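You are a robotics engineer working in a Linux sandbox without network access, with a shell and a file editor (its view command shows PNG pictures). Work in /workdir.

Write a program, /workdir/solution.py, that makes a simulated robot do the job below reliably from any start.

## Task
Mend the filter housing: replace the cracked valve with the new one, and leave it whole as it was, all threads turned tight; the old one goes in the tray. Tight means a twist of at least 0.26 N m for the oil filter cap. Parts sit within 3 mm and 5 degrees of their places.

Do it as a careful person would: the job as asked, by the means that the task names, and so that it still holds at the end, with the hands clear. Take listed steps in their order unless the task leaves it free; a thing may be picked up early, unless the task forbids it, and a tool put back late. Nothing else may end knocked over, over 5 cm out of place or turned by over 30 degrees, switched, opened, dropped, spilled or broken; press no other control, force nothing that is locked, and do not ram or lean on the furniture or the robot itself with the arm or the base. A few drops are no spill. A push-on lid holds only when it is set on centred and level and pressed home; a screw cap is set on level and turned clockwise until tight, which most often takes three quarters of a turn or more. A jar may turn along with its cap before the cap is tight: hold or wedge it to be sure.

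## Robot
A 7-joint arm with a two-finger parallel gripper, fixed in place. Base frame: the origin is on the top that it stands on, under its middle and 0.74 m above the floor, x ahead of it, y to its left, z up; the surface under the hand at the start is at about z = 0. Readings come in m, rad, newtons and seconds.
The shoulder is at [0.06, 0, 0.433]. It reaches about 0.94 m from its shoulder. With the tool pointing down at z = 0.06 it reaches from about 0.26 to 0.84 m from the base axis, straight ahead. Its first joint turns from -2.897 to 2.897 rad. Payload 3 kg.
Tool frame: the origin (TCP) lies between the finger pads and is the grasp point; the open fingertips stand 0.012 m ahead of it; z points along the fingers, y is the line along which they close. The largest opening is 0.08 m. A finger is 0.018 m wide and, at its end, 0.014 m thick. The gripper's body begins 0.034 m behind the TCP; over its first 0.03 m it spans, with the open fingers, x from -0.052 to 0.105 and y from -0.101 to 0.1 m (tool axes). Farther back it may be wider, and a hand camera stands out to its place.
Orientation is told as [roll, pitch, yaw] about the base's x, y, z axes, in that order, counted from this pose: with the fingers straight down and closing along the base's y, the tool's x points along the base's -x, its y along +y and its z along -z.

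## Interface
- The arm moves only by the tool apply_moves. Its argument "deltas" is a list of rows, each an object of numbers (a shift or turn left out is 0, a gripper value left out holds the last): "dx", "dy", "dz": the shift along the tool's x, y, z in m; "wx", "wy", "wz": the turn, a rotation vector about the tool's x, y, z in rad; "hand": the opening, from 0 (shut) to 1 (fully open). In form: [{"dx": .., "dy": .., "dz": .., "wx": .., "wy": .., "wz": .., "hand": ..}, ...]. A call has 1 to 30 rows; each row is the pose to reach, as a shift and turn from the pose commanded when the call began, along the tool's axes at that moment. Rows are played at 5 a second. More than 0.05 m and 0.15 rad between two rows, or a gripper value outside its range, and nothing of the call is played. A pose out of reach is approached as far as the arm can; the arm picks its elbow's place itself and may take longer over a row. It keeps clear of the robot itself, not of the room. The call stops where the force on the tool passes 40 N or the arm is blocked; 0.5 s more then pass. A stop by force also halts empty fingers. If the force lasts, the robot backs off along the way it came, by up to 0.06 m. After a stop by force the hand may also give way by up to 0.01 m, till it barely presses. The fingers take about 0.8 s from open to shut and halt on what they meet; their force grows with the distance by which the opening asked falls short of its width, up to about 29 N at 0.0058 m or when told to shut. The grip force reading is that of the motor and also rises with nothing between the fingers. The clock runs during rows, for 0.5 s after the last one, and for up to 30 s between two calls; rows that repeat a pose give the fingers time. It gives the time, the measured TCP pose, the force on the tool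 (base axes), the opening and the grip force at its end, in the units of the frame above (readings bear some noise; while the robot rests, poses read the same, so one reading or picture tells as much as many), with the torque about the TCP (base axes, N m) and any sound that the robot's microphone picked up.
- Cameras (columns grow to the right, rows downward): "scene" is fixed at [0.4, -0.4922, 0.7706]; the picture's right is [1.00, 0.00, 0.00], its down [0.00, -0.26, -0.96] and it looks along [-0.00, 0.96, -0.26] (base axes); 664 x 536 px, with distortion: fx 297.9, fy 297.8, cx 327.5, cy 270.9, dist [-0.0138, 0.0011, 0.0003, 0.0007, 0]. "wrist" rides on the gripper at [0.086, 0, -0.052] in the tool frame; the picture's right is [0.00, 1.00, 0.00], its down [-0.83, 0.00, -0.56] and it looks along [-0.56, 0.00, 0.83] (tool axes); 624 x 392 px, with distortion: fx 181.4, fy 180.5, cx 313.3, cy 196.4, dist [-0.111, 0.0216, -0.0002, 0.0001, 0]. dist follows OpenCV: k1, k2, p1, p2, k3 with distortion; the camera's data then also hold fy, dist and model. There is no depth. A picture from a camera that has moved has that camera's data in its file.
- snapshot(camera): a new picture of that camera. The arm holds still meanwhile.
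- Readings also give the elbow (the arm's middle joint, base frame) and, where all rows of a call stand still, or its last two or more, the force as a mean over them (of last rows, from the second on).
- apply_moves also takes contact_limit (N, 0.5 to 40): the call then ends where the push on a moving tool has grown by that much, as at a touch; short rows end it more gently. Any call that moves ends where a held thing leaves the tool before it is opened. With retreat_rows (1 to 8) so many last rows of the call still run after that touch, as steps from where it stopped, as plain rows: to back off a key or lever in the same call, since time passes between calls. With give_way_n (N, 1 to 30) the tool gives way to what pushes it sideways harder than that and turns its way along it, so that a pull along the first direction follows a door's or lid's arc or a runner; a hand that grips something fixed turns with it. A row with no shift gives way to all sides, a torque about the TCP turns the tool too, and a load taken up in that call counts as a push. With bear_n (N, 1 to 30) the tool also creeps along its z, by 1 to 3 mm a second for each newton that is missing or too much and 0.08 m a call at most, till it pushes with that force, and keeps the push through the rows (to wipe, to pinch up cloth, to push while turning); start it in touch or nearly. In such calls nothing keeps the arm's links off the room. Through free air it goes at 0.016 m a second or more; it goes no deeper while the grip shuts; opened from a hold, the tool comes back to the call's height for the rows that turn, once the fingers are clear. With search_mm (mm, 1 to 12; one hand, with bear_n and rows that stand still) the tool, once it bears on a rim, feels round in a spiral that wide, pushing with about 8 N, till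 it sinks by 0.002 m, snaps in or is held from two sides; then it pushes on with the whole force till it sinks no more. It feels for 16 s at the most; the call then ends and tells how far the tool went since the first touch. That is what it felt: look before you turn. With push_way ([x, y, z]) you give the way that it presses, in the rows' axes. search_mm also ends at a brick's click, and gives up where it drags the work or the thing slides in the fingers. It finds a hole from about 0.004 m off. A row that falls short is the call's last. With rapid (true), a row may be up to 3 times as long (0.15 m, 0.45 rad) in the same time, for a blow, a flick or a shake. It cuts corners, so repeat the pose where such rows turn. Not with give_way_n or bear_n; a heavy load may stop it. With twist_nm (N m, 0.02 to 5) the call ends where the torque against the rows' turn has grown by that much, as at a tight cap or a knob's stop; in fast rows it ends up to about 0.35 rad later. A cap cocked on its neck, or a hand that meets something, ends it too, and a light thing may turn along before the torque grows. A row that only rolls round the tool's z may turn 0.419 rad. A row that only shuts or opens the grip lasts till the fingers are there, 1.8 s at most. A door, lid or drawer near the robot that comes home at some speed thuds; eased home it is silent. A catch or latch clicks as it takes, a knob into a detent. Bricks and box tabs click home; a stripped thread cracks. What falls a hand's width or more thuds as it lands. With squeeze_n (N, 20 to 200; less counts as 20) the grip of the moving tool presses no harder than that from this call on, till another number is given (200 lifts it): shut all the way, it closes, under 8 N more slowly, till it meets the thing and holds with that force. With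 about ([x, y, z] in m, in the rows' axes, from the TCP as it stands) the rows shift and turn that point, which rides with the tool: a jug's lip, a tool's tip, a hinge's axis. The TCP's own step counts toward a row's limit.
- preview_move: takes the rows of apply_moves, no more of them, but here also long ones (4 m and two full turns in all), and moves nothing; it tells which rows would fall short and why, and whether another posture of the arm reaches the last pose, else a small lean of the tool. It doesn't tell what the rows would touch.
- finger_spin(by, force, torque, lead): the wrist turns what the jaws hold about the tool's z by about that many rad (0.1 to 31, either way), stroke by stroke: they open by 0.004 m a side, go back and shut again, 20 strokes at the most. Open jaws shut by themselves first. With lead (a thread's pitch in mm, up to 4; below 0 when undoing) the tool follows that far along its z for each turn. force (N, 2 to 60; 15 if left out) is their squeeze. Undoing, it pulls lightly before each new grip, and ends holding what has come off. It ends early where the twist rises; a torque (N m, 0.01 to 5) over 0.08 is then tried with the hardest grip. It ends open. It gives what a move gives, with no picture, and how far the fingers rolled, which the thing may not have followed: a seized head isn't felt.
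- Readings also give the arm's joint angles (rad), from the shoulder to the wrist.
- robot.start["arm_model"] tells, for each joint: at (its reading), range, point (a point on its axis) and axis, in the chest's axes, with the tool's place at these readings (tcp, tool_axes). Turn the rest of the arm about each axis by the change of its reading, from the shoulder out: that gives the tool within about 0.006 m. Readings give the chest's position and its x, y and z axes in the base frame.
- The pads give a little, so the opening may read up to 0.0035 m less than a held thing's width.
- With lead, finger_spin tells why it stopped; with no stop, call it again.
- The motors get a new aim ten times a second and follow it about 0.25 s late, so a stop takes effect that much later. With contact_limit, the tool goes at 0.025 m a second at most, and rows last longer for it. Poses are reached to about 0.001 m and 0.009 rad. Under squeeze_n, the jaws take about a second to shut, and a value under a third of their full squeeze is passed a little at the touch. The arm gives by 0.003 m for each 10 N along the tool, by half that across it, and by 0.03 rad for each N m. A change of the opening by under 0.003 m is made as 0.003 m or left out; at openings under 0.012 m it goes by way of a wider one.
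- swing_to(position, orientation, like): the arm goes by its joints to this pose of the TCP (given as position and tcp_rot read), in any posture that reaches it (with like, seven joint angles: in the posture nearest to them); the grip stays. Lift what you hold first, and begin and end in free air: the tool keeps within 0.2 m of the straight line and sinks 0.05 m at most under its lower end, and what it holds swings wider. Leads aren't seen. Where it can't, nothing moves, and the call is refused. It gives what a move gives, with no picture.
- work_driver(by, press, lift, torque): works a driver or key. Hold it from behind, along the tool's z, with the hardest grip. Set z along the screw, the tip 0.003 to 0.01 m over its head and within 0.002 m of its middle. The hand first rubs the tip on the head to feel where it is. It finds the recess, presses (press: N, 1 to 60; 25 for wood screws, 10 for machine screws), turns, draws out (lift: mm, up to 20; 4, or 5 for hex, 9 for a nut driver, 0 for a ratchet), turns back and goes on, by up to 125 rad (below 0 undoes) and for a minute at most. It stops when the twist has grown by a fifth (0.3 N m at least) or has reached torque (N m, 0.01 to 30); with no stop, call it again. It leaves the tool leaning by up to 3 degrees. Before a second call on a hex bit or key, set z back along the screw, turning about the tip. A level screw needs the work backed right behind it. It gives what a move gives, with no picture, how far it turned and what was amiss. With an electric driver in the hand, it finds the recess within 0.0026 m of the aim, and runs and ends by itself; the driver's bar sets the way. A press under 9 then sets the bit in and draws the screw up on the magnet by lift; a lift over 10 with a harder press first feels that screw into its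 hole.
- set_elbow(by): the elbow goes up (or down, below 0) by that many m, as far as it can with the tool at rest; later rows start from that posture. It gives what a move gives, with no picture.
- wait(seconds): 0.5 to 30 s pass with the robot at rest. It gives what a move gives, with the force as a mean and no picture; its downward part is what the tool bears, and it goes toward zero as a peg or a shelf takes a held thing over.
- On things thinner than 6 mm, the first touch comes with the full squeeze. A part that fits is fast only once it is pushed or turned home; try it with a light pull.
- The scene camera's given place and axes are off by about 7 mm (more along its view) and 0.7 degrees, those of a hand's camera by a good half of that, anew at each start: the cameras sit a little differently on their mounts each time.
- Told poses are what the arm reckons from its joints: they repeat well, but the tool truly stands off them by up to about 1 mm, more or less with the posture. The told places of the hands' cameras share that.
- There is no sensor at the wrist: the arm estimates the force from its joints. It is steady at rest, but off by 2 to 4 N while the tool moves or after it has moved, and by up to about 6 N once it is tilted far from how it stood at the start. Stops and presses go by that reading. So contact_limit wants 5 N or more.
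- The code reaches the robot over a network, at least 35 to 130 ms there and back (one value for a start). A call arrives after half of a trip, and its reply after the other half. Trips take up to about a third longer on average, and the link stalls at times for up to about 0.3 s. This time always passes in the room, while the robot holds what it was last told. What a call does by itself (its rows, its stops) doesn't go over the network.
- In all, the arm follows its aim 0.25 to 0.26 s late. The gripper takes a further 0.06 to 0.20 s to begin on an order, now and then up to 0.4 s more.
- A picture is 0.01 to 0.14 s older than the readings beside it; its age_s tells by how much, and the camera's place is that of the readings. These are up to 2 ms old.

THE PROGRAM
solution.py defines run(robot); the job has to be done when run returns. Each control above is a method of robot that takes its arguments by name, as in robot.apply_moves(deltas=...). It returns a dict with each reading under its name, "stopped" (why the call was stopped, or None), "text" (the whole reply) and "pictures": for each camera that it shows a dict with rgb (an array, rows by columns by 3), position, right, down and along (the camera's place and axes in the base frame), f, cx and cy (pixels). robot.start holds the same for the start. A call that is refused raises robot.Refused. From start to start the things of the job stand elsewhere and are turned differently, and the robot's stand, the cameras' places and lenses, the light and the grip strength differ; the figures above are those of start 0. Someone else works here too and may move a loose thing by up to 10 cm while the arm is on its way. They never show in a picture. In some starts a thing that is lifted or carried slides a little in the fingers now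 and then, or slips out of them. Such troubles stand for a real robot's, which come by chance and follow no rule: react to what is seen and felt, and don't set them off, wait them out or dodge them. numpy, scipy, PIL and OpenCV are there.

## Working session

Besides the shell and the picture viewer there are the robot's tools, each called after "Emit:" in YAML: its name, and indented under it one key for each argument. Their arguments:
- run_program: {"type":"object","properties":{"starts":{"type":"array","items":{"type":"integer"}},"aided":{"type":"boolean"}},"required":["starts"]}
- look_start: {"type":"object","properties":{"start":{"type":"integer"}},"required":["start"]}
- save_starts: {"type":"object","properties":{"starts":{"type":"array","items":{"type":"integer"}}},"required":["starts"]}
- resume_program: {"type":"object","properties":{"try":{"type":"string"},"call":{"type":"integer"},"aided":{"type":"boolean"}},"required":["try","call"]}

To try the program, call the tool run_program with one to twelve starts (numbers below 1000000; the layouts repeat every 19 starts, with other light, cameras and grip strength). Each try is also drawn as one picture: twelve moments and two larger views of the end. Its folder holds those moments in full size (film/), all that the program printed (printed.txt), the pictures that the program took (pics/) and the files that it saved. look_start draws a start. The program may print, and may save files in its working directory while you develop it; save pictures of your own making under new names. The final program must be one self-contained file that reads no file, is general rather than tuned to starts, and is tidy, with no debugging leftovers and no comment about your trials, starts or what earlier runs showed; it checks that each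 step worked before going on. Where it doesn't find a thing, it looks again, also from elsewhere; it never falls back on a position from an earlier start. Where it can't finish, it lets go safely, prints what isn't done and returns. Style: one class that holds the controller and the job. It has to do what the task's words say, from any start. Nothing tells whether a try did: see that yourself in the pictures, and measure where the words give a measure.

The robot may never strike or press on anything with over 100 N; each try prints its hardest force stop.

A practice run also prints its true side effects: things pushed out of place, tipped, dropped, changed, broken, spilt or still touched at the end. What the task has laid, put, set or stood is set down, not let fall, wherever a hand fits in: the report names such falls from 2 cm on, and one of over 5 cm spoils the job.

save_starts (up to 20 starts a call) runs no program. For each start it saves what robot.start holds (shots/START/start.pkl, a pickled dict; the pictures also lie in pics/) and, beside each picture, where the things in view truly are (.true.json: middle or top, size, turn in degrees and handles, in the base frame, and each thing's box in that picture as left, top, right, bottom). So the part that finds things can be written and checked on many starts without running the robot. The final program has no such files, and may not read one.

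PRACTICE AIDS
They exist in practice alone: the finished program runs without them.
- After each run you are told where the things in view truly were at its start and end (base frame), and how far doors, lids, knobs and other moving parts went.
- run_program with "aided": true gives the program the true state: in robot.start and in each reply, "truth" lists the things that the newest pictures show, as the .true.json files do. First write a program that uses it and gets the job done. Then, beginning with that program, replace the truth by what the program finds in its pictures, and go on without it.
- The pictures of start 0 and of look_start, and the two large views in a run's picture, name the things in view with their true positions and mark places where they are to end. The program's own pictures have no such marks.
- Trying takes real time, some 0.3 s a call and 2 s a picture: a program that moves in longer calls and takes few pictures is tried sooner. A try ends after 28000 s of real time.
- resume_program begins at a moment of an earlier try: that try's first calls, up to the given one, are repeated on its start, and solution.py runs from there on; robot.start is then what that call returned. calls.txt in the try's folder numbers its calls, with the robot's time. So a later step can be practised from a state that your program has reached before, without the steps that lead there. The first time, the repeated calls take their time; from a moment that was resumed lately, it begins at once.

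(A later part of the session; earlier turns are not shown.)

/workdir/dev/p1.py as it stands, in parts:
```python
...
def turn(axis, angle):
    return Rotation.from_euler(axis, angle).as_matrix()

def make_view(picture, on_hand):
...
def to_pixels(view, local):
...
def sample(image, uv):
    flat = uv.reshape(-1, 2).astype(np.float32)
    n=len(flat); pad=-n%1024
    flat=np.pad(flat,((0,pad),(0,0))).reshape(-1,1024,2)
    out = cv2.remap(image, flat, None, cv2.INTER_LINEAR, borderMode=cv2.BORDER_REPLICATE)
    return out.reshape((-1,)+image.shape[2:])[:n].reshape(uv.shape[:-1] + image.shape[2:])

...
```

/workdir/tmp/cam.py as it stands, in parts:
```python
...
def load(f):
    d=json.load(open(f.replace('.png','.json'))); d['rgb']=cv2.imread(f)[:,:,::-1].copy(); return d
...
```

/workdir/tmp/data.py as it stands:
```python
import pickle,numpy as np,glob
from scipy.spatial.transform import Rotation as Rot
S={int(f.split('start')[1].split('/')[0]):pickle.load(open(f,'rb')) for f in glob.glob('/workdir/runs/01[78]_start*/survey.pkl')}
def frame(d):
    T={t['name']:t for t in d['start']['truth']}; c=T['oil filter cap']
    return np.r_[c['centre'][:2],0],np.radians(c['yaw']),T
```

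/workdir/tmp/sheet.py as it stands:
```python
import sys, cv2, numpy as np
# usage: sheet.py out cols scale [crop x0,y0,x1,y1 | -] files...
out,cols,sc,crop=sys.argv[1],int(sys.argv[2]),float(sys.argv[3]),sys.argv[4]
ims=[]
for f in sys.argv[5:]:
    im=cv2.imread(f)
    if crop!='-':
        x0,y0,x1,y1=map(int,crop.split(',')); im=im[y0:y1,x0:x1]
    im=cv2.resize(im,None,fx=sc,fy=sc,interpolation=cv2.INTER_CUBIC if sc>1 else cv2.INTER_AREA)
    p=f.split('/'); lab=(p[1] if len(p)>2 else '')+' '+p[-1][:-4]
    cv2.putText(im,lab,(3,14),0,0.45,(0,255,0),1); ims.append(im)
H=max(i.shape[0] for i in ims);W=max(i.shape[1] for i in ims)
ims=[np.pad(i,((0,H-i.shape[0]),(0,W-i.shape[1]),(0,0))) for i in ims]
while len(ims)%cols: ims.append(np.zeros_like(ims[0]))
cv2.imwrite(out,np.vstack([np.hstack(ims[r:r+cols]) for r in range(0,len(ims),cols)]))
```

```bash
cd /workdir; cat > dev/p2.py <<'E'
from p1 import *
def cam_pose(view, x):
    """x: frame x,y,z,yaw ; mount 6"""
    W = turn('z', x[3]); pos, axes = view.position, view.axes
    if view.on_hand:
        pos = pos + axes @ x[4:7]; axes = axes @ Rotation.from_rotvec(x[7:10]).as_matrix()
    return W.T @ (pos - x[:3]), W.T @ axes
def project(view, pts, x):
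    pos, axes = cam_pose(view, x)
    return to_pixels(view, (pts - pos) @ axes)
DIM=np.array([0.15,0.06,0.006,0.047,0.129,0.037,0.058,0.036,0.148])
def edges(eye, d):
    P,N,S,G=[],[],[],[]
    def line(a,b,n,s,g,k):
        t=np.linspace(0.06,0.94,k)[:,None]; P.append(np.array(a)*(1-t)+np.array(b)*t); N.append(np.tile(n,(k,1))); S.extend([s]*k); G.extend([g]*k)
    for s in (-1,1):
        z=0 if s*eye[1]>0.06 else d[2]; line((-d[0],s*d[1],z),(d[0],s*d[1],z),(0,s,0),1,0,24)
        z=0 if s*eye[0]>0.15 else d[2]; line((s*d[0],-d[1],z),(s*d[0],d[1],z),(s,0,0),1,1,12)
        line((d[3],s*d[5],d[6]),(d[4],s*d[5],d[6]),(0,s,0),-1 if s*eye[1]<0.037 else 0,2,10)
        u=d[4] if s>0 else d[3]
        line((u,-d[5],d[6]),(u,d[5],d[6]),(s,0,0),-1 if s*(eye[0]-0.088)<0.041 else 0,3,10)
    a=np.linspace(0,2*np.pi,36,endpoint=False); n=np.c_[np.cos(a),np.sin(a),0*a]
    P.append(n*d[7]+[0,0,d[8]]); N.append(n); S.extend(np.where(n@eye<0.036,1,0)); G.extend([4]*36)
    return np.vstack(P),np.vstack(N),np.array(S),np.array(G)
def hidden(eye,P):
    t=np.linspace(0.0,0.17,35)
    z=P[:,2:3]+0.004+t; Q=P[:,None]+(eye-P)[:,None]*((z-P[:,2:3])/(eye[2]-P[:,2:3]))[...,None]
    r=np.hypot(Q[...,0],Q[...,1])
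    return (((r<0.043)&(z<0.15))|((r<0.017)&(z<0.167))|((np.abs(Q[...,0]-0.088)<0.044)&(np.abs(Q[...,1])<0.04)&(z<0.06))|((np.abs(Q[...,0]+0.11)<0.035)&(np.abs(Q[...,1]-0.012)<0.01)&(z<0.068))).any(1)
def measure(view,x,d,reach):
    eye,_=cam_pose(view,x); P,N,S,G=edges(eye,d)
    T=np.cross(N,[0,0,1.])
    uv,ok=project(view,P,x); t=project(view,P+1e-3*T,x)[0]-uv; o=project(view,P+1e-3*N,x)[0]-uv
    t/=np.linalg.norm(t,axis=1)[:,None]+1e-9; n=np.c_[-t[:,1],t[:,0]]; n*=np.sign((n*o).sum(1))[:,None]
    ok&=(S!=0)&~hidden(eye,P)
    s=np.arange(-reach-2,reach+2.01,0.25)
    prof=np.mean([sample(np.exp(view.light*0.999),uv[:,None]+s[None,:,None]*n[:,None]+k*t[:,None]) for k in (-1.5,-.5,.5,1.5)],0)
    g=(prof[:,8:]-prof[:,:-8])*S[:,None]; mid=s[4:-4]
    i=np.clip(g[:,4:-4].argmax(1)+4,4,g.shape[1]-5); r=np.arange(len(i))
    win=i[:,None]+np.arange(-4,5); w=np.maximum(g[r[:,None],win]-0.6*g[r,i][:,None],0)+1e-9
    off=(w*mid[win]).sum(1)/w.sum(1)
    strength=g[r,i]/prof[r,i+4]
    good=ok&(strength>0.15)
    return eye,good,uv+off[:,None]*n,n,ok,G
def fit(views,x,d=DIM,reaches=(8,4,2.5,2)):
    x=np.array(x,float)
    for reach in reaches:
        M=[measure(v,x,d,reach) for v in views]
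        Ps=[edges(m[0],d)[0][m[1]] for m in M]
        def res(x): return np.concatenate([((project(v,P,x)[0]-m[2][m[1]])*m[3][m[1]]).sum(1) for v,m,P in zip(views,M,Ps)]+[x[2:3]/0.002,x[4:7]/0.004,x[7:]/0.008])
        r=least_squares(res,x,loss='soft_l1' if reach>3 else 'cauchy',f_scale=0.15*reach+0.1,x_scale=0.001); x=r.x
    return x,r.fun[:-7],M
E
cat > dev/t2.py <<'E'
import sys,pickle,time; sys.path[:0]=['dev','tmp']
from p2 import *
from data import S,frame
np.set_printoptions(precision=1,suppress=True,linewidth=200)
d=DIM.copy(); V={k:[make_view(l['pic'],True) for l in S[k]['log']] for k in S}; X={k:np.r_[frame(S[k])[0],frame(S[k])[1],np.zeros(6)] for k in S}
for it in range(3):
    Ms={}
    for k in sorted(S):
        X[k],r,Ms[k]=fit(V[k],X[k],d,(8,4,2.5,2) if it==0 else (2,))
        c,yaw,_=frame(S[k])
        if it==2: print(k,turn('z',yaw).T@(X[k][:3]-c)*1000,round(np.degrees(X[k][3]-yaw),2),X[k][4:7]*1000,np.degrees(X[k][7:]),len(r),round(np.median(np.abs(r)),2),round(np.mean(np.abs(r)<0.7),2))
    # joint refit
    ks=sorted(S)
    from scipy.sparse import lil_matrix
    def rk(k,x,d): return np.concatenate([((project(v,edges(m[0],d)[0][m[1]],x)[0]-m[2][m[1]])*m[3][m[1]]).sum(1) for v,m in zip(V[k],Ms[k])]+[x[2:3]/0.001,x[4:7]/0.004,x[7:]/0.008])
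    ns=[len(rk(k,X[k],d)) for k in ks]; sp=lil_matrix((sum(ns),9+190)); sp[:,:9]=1; o=0
    for i,n in enumerate(ns): sp[o:o+n,9+10*i:19+10*i]=1; o+=n
    r=least_squares(lambda p:np.concatenate([rk(k,p[9+10*i:19+10*i],p[:9]) for i,k in enumerate(ks)]),np.r_[d,np.concatenate([X[k] for k in ks])],jac_sparsity=sp,loss='cauchy',f_scale=0.4,x_scale=0.001,max_nfev=15)
    d=r.x[:9]; X={k:r.x[9+10*i:19+10*i] for i,k in enumerate(ks)}; print(d*1000)
pickle.dump((d,X),open('dev/cal.pkl','wb'))
E
python3 dev/t2.py
```

```text
[150.6  60.2   6.1  46.4 128.2  36.9  57.4  35.2 147.2]
[150.6  60.2   6.3  46.2 128.1  36.9  57.3  34.3 146.6]
0 [ 0.6  0.6 -0.2] 0.07 [ 6.1  1.3 -7.9] [-0.3 -0.3 -0.8] 285 0.35 0.75
1 [0.5 0.2 0. ] -0.03 [ 5.1 -0.6 -6.5] [-0.2  0.5 -0.4] 271 0.18 0.9
2 [0.3 0.1 0.2] -0.01 [ 0.5 -1.1  3.3] [-0.3 -0.2  0.2] 299 0.16 0.82
3 [ 0.3 -0.2 -0.2] -0.03 [ 2.1  1.4 -9.9] [ 0.  -0.2  0.1] 276 0.17 0.9
4 [-1.3  0.1 -0.3] -0.13 [ 1.4  1.1 -2.5] [ 0.1 -0.7  0. ] 299 0.21 0.69
5 [-0.4 -0.4 -0.2] 0.12 [ 0.3  1.4 -5.3] [0.2 0.2 0. ] 267 0.2 0.87
6 [ 0.3 -0.5  0. ] -0.05 [0.2 3.6 5.4] [-0.1 -0.9 -0.4] 245 0.31 0.68
7 [-0.5 -0.1 -0.1] 0.09 [ 3.5 -0.4 -3.1] [0.  0.  0.3] 266 0.16 0.89
8 [-0.4  0.5  0.2] 0.11 [ 0.9 -0.1  1.2] [-0.4 -0.5 -0.3] 291 0.15 0.9
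9 [ 1.2 -0.1 -0.3] -0.18 [ 3.6  0.8 -2. ] [-0.2 -0.2  0.5] 290 0.13 0.92
10 [-0.1  0.1  0. ] 0.17 [2.7 3.1 7. ] [-0.5  0.2  0.5] 271 0.18 0.9
11 [ 0.2  0.5 -0.3] -0.03 [-0.5  1.9 -3.4] [0.  0.  0.4] 237 0.18 0.9
12 [  0.5  -0.2 -14.4] 0.09 [ 5.9  0.1 -0.2] [-0.3  0.1  0. ] 298 0.17 0.87
13 [ 0.   0.2 -0.1] 0.22 [  1.6   0.4 -12.7] [-0.8 -0.3 -0.2] 270 0.17 0.88
14 [-0.1  0.6  0. ] 0.1 [-0.1  1.3  3.4] [0.3 0.1 0.4] 266 0.15 0.9
15 [-0.2 -0.3  0. ] -0.22 [-2.9 -0.4 -0.1] [-0.1  0.3  0.4] 276 0.14 0.89
16 [ 1.1  0.3 -0.2] 0.08 [ 4.1  2.  -6.9] [ 0.3 -0.8 -0.4] 295 0.31 0.68
17 [-0.4 -0.3 -0.2] 0.0 [-1.7  4.2 -2.9] [-0.3  0.7  0.6] 285 0.32 0.69
18 [-0.9 -0.1  0.2] -0.01 [ 4.3 -0.3  2.8] [ 0.5 -0.5 -0.5] 299 0.27 0.7
[150.6  60.2   6.5  46.2 128.2  36.9  57.3  33.  146. ]
```

```bash
cd /workdir; python3 - <<'E'
import sys; sys.path[:0]=['dev','tmp']
from data import *
for k in (12,3,13): print(k,[(n,t.get('centre')) for n,t in frame(S[k])[2].items()])
E
cat > dev/t3.py <<'E'
import sys,pickle,time; sys.path[:0]=['dev','tmp']
from p2 import *
from data import S,frame
d,X=pickle.load(open('dev/cal.pkl','rb')); d[7:]=0.036,0.148
ims=[]
for k in (6,17):
  for j in (1,2,3):
    p=S[k]['log'][j]['pic']; v=make_view(p,True); eye,good,q,n,ok,G=measure(v,X[k],d,2); P=edges(eye,d)[0]; uv=project(v,P,X[k])[0]
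    im=cv2.resize(p['rgb'][:,:,::-1],None,fx=3,fy=3,interpolation=cv2.INTER_CUBIC)
    for a,b,g in zip(uv,q,good):
        if g: cv2.line(im,tuple(np.int32((a+.5)*3)),tuple(np.int32((a+(b-a)*8+.5)*3)),(0,0,255),1); cv2.circle(im,tuple(np.int32((a+.5)*3)),1,(0,255,0),-1)
    ims.append(im[150:750,600:1270])
cv2.imwrite('tmp/s.png',np.vstack([np.hstack(ims[:3]),np.hstack(ims[3:])]))
E
python3 dev/t3.py
```

```text
12 [('new valve', [0.069, -0.674, 0.013]), ('oil filter cap', [0.145, -0.52, 0.106]), ('scrap tray', None)]
3 [('new valve', [0.609, -0.28, 0.016]), ('oil filter cap', [0.47, -0.265, 0.106]), ('scrap tray', None), ('leaflet', [0.701, -0.086, 0.133])]
13 [('new valve', [0.681, -0.409, 0.013]), ('oil filter cap', [0.4, -0.265, 0.106]), ('scrap tray', None), ('leaflet', [0.541, -0.101, 0.133]), ('tray', [0.52, -0.541, 0.014]), ('valve holder', [0.605, -0.428, 0.01])]
```

View /workdir/tmp/s.png

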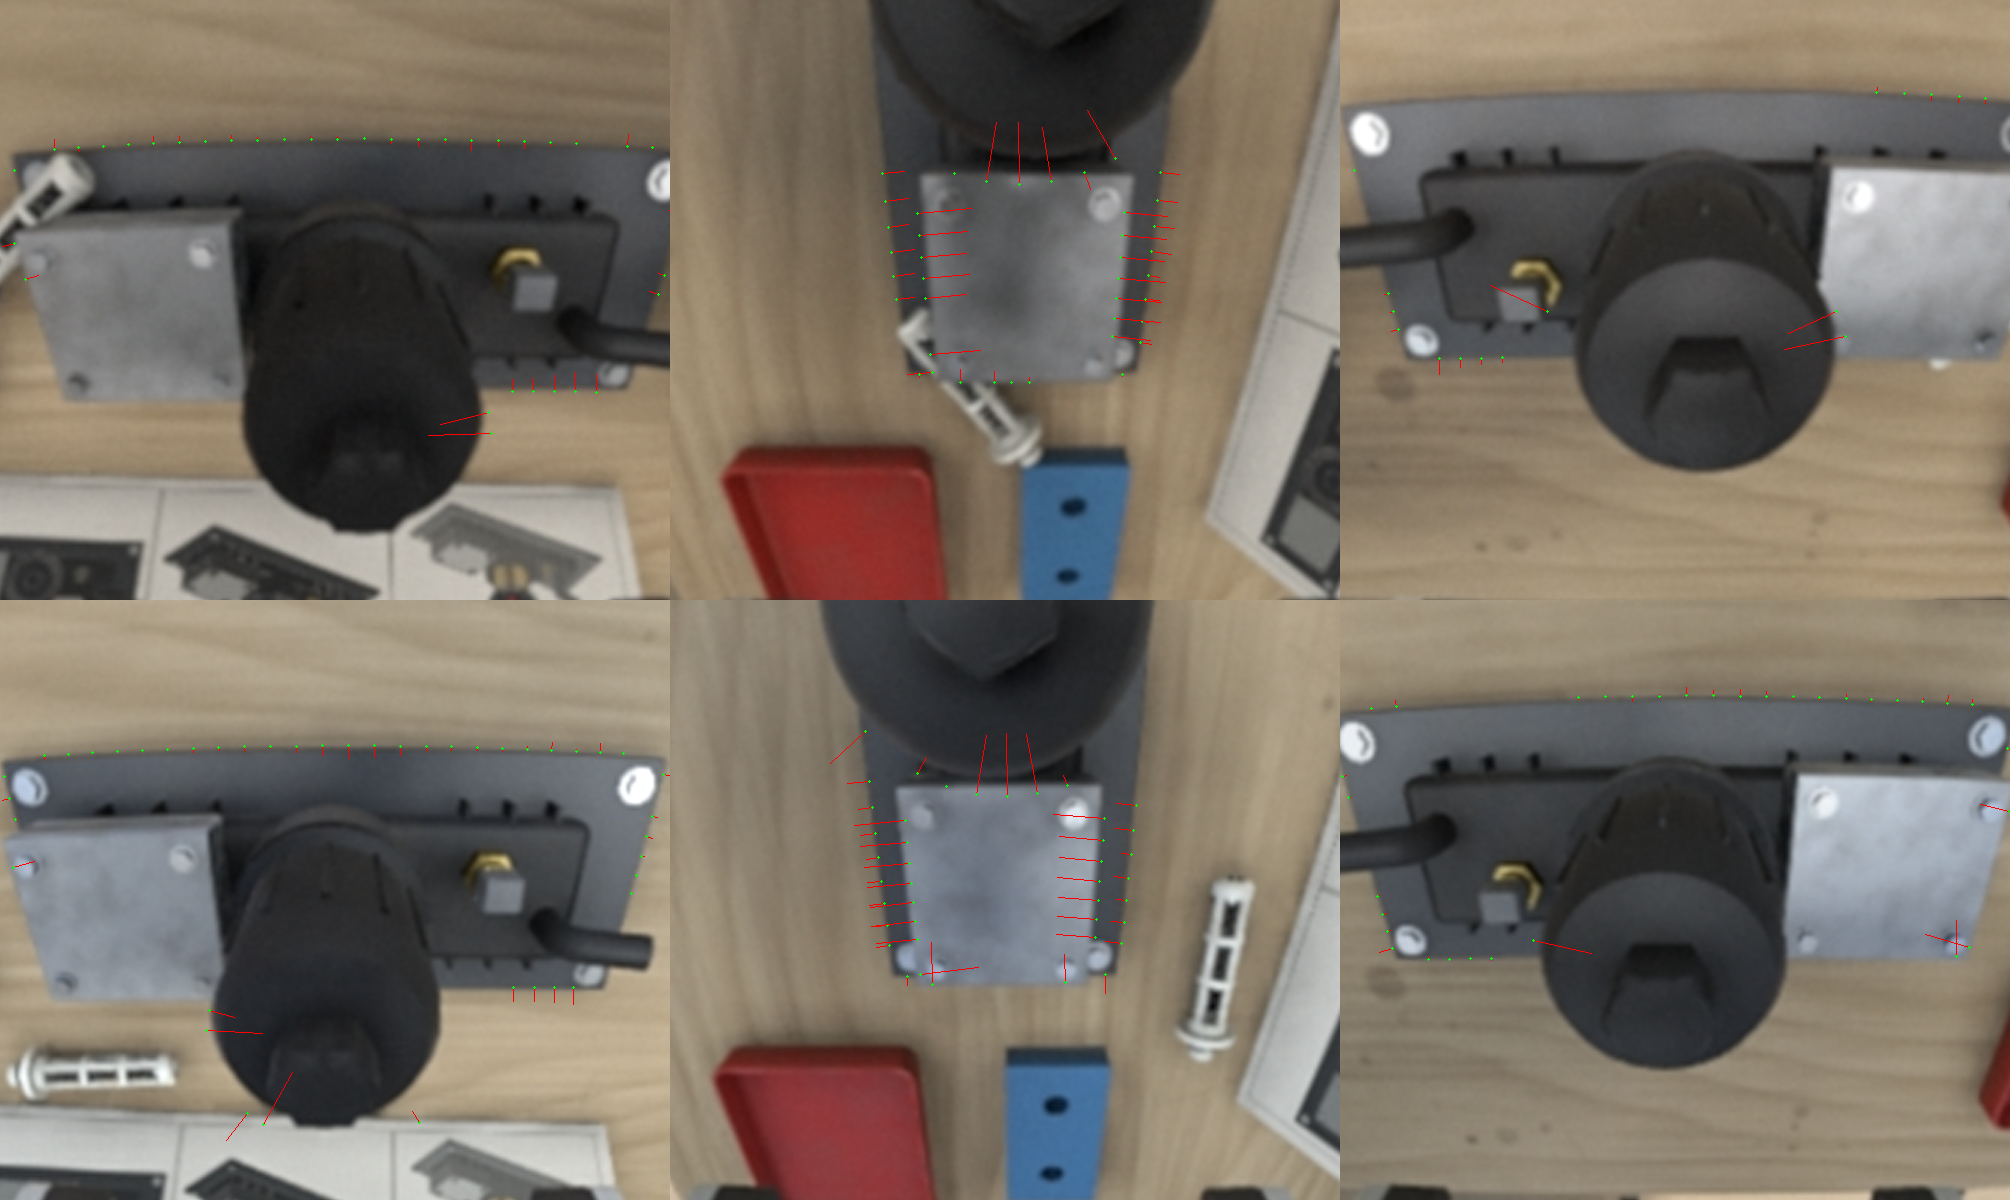

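```bash
cd /workdir
sed -i 's/S.extend(np.where(n@eye<0.036,1,0))/S.extend([0]*36)/; s#x\[2:3\]/0.002#x[2:3]/1e-9*0#' dev/p2.py
python3 - <<'E'
import re
s=open('/workdir/dev/p2.py').read()
s=s.replace("W.T @ (pos - x[:3])","W.T @ (pos - [x[0],x[1],0])").replace("DIM=np.array([0.15,0.06,0.006,0.047,0.129,0.037,0.058,0.036,0.148])","DIM=np.array([0.1505,0.0602,0.0063,0.0462,0.1282,0.0369,0.0573,0.036,0.148])")
open('/workdir/dev/p2.py','w').write(s)
E
cat > dev/t4.py <<'E'
import sys,pickle,time; sys.path[:0]=['dev','tmp']
from p2 import *
from data import S,frame
np.set_printoptions(precision=1,suppress=True,linewidth=200)
for k in (6,17,4,9):
    V=[make_view(l['pic'],True) for l in S[k]['log']]; c,yaw,_=frame(S[k])
    x,r,M=fit(V,np.r_[c,yaw,np.zeros(6)],DIM,(10,6,4,4,3))
    print(k,turn('z',yaw).T@(x[:3]-c)*1000,x[4:7]*1000,np.degrees(x[7:]),np.mean(np.abs(r)<0.7).round(2))
    for v,l,m in zip(V,S[k]['log'],M):
        e=((project(v,edges(m[0],DIM)[0],x)[0]-m[2])*m[3]).sum(1); N=edges(m[0],DIM)[1]
        print('   age',l['pic']['age_s'],np.array(l['q']),[(int(g),int(s),round(float(np.median(e[w])),1)) for g in range(4) for s in (-1,1) if (w:=m[1]&(m[5]==g)&(N.sum(1)==s)).sum()>2])
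E
python3 dev/t4.py
```

```text
6 [     0.1     -0.3 301641.9] [-6.4  3.5  5.6] [-0.2  0.   0.2] 0.91
   age 0.034 [ 1.1  0.1 -0.1  2.2  0.   0.8 -1.3] [(0, -1, -0.1), (0, 1, -0.0), (1, -1, 0.2), (1, 1, -0.1), (2, 1, -0.1), (3, -1, -0.0)]
   age 0.023 [ 1.1  0.  -0.1  2.8  0.   0.4 -1.3] [(0, -1, -0.0), (0, 1, 0.0), (1, -1, -0.1), (3, 1, -0.2)]
   age 0.035 [ 1.3  0.2 -0.3  2.4  0.1  0.5  0.1] [(0, -1, 0.1), (0, 1, 0.0), (2, -1, 0.1), (2, 1, 0.0), (3, 1, 0.1)]
   age 0.027 [ 1.4  0.  -0.4  2.8  0.   0.4  1.7] [(0, -1, 0.1), (0, 1, 0.1), (1, -1, 0.1), (3, 1, 0.1)]
   age 0.036 [ 1.5  0.2 -0.5  2.2  0.1  0.8  1.7] [(0, -1, -0.1), (0, 1, 0.0), (1, -1, 0.5), (1, 1, -0.0), (2, -1, -0.1), (3, -1, -0.3)]
17 [     -0.3      -0.3 -571962.4] [ 4.9  4.  -2.4] [-0.3 -0.2 -0. ] 0.96
   age 0.029 [ 0.9  0.4  0.2  1.8 -0.1  0.9 -1.2] [(0, -1, -0.1), (0, 1, -0.0), (1, -1, 0.1), (1, 1, -0.1), (2, 1, -0.2), (3, -1, 0.1)]
   age 0.036 [ 0.9  0.3  0.2  2.4 -0.1  0.5 -1.2] [(0, -1, -0.0), (0, 1, 0.0), (1, -1, -0.1), (1, 1, 0.2)]
   age 0.031 [ 1.1  0.5 -0.1  2.1  0.1  0.6  0.2] [(0, -1, 0.1), (0, 1, -0.0), (2, -1, 0.0), (2, 1, 0.0)]
   age 0.045 [ 1.4  0.3 -0.4  2.4  0.2  0.5  1.7] [(0, -1, -0.3), (0, 1, -0.0), (1, -1, 0.0), (3, 1, 0.9)]
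   age 0.053 [ 1.4  0.5 -0.4  1.8  0.2  0.9  1.7] [(0, -1, 0.2), (0, 1, 0.0), (1, -1, 0.2), (1, 1, -0.1), (2, -1, -0.1), (3, -1, 0.0)]
4 [-1.   0.1 -0.6] [-3.8 -0.  -2.3] [-0.1  0.   0.4] 0.96
   age 0.016 [ 0.9  0.4  0.1  1.9 -0.1  0.9 -1.3] [(0, -1, -0.0), (0, 1, 0.0), (1, -1, -0.1), (1, 1, -0.2), (2, 1, -0.1), (3, -1, 0.1)]
   age 0.039 [ 0.8  0.2  0.1  2.5 -0.1  0.5 -1.3] [(0, -1, -0.1), (0, 1, -0.1), (1, -1, -0.0), (1, 1, 0.1)]
   age 0.043 [ 1.1  0.4 -0.1  2.1  0.1  0.6  0.1] [(0, -1, 0.2), (0, 1, 0.0), (2, -1, 0.1), (2, 1, -0.0)]
   age 0.014 [ 1.4  0.2 -0.4  2.5  0.2  0.5  1.5] [(0, -1, -0.4), (0, 1, 0.0), (1, -1, 0.1), (3, 1, 0.4)]
   age 0.013 [ 1.3  0.5 -0.4  1.8  0.3  0.9  1.6] [(0, -1, -0.1), (0, 1, 0.1), (1, -1, 0.2), (1, 1, 0.1), (2, -1, 0.2), (3, -1, -0.1)]
9 [       1.2       -0.1 -1648089.2] [ 3.5  0.8 -2.2] [-0.2 -0.2  0.5] 0.98
   age 0.034 [ 1.   0.5  0.2  1.7 -0.1  1.  -1.2] [(0, -1, -0.0), (0, 1, -0.3), (1, -1, 0.2), (1, 1, -0.1), (2, 1, 0.0), (3, -1, -0.1)]
   age 0.042 [ 0.9  0.3  0.2  2.4 -0.1  0.5 -1.1] [(0, -1, 0.1), (0, 1, 0.0), (1, -1, -0.1), (1, 1, 0.1), (3, 1, 0.1)]
   age 0.044 [ 1.2  0.5 -0.1  2.   0.1  0.7  0.3] [(0, -1, -0.0), (0, 1, 0.0), (2, -1, -0.1), (2, 1, 0.1), (3, 1, 0.0)]
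   age 0.046 [ 1.5  0.3 -0.4  2.4  0.2  0.5  1.8] [(0, -1, -0.4), (0, 1, -0.1), (1, -1, 0.2), (3, 1, -0.2)]
   age 0.02 [ 1.4  0.5 -0.4  1.7  0.2  1.   1.8] [(0, -1, 0.0), (0, 1, -0.0), (1, -1, 0.2), (1, 1, 0.0), (2, -1, 0.0), (3, -1, -0.1)]
```

```bash
cd /workdir; ls runs/0{08,09,10,11,12,13,14,15,16}_start2/pics/*wrist.png | grep -v 000_ | tr '\n' ' '; python3 tmp/sheet.py tmp/s.png 4 1 90,0,540,340 $(ls runs/0{08,09,10,11,12,13,14,15,16}_start2/pics/*wrist.png | grep -v 000_ | head -20)
```

```text
runs/008_start2/pics/044_wrist.png runs/008_start2/pics/047_wrist.png runs/008_start2/pics/049_wrist.png runs/008_start2/pics/052_wrist.png runs/008_start2/pics/054_wrist.png runs/008_start2/pics/056_wrist.png runs/008_start2/pics/063_wrist.png runs/008_start2/pics/065_wrist.png runs/009_start2/pics/010_wrist.png runs/009_start2/pics/023_wrist.png runs/009_start2/pics/036_wrist.png runs/009_start2/pics/049_wrist.png runs/009_start2/pics/062_wrist.png runs/009_start2/pics/075_wrist.png runs/009_start2/pics/085_wrist.png runs/009_start2/pics/102_wrist.png runs/009_start2/pics/104_wrist.png runs/009_start2/pics/106_wrist.png runs/009_start2/pics/109_wrist.png runs/009_start2/pics/112_wrist.png runs/010_start2/pics/116_wrist.png runs/010_start2/pics/124_wrist.png runs/010_start2/pics/126_wrist.png runs/010_start2/pics/130_wrist.png runs/010_start2/pics/133_wrist.png runs/010_start2/pics/136_wrist.png runs/010_start2/pics/139_wrist.png runs/010_start2/pics/144_wrist.png runs/011_start2/pics/144_wrist.png runs/011_start2/pics/146_wrist.png runs/011_start2/pics/150_wrist.png runs/011_start2/pics/152_wrist.png runs/011_start2/pics/160_wrist.png runs/011_start2/pics/163_wrist.png runs/011_start2/pics/168_wrist.png runs/011_start2/pics/170_wrist.png runs/011_start2/pics/175_wrist.png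 runs/011_start2/pics/177_wrist.png runs/012_start2/pics/150_wrist.png runs/012_start2/pics/152_wrist.png runs/012_start2/pics/158_wrist.png runs/012_start2/pics/160_wrist.png runs/012_start2/pics/162_wrist.png runs/012_start2/pics/167_wrist.png runs/012_start2/pics/170_wrist.png runs/012_start2/pics/174_wrist.png runs/012_start2/pics/177_wrist.png runs/012_start2/pics/182_wrist.png runs/012_start2/pics/185_wrist.png runs/012_start2/pics/189_wrist.png runs/012_start2/pics/193_wrist.png runs/012_start2/pics/197_wrist.png runs/012_start2/pics/200_wrist.png runs/012_start2/pics/205_wrist.png runs/013_start2/pics/126_wrist.png runs/013_start2/pics/132_wrist.png runs/013_start2/pics/139_wrist.png runs/013_start2/pics/145_wrist.png runs/013_start2/pics/152_wrist.png runs/013_start2/pics/159_wrist.png runs/013_start2/pics/165_wrist.png runs/013_start2/pics/170_wrist.png runs/014_start2/pics/176_wrist.png runs/014_start2/pics/180_wrist.png runs/014_start2/pics/189_wrist.png runs/014_start2/pics/196_wrist.png runs/014_start2/pics/201_wrist.png runs/014_start2/pics/208_wrist.png runs/014_start2/pics/215_wrist.png runs/014_start2/pics/228_wrist.png runs/014_start2/pics/232_wrist.png runs/015_start2/pics/234_wrist.png runs/015_start2/pics/236_wrist.png runs/015_start2/pics/239_wrist.png runs/015_start2/pics/241_wrist.png runs/015_start2/pics/244_wrist.png runs/015_start2/pics/247_wrist.png runs/015_start2/pics/251_wrist.png runs/015_start2/pics/255_wrist.png runs/015_start2/pics/259_wrist.png runs/015_start2/pics/266_wrist.png runs/015_start2/pics/274_wrist.png runs/015_start2/pics/282_wrist.png runs/015_start2/pics/290_wrist.png runs/015_start2/pics/297_wrist.png runs/015_start2/pics/305_wrist.png runs/015_start2/pics/311_wrist.png runs/015_start2/pics/314_wrist.png runs/015_start2/pics/316_wrist.png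 runs/015_start2/pics/318_wrist.png runs/015_start2/pics/320_wrist.png runs/015_start2/pics/322_wrist.png runs/015_start2/pics/324_wrist.png runs/015_start2/pics/326_wrist.png runs/015_start2/pics/328_wrist.png runs/015_start2/pics/330_wrist.png runs/015_start2/pics/332_wrist.png runs/015_start2/pics/334_wrist.png runs/015_start2/pics/336_wrist.png runs/015_start2/pics/338_wrist.png runs/016_start2/pics/250_wrist.png runs/016_start2/pics/254_wrist.png runs/016_start2/pics/257_wrist.png runs/016_start2/pics/261_wrist.png runs/016_start2/pics/268_wrist.png runs/016_start2/pics/276_wrist.png runs/016_start2/pics/284_wrist.png runs/016_start2/pics/292_wrist.png runs/016_start2/pics/299_wrist.png runs/016_start2/pics/302_wrist.png runs/016_start2/pics/304_wrist.png runs/016_start2/pics/306_wrist.png runs/016_start2/pics/308_wrist.png runs/016_start2/pics/310_wrist.png runs/016_start2/pics/312_wrist.png runs/016_start2/pics/314_wrist.png runs/016_start2/pics/316_wrist.png runs/016_start2/pics/318_wrist.png runs/016_start2/pics/320_wrist.png runs/016_start2/pics/322_wrist.png runs/016_start2/pics/324_wrist.png runs/016_start2/pics/326_wrist.png runs/016_start2/pics/328_wrist.png 
```

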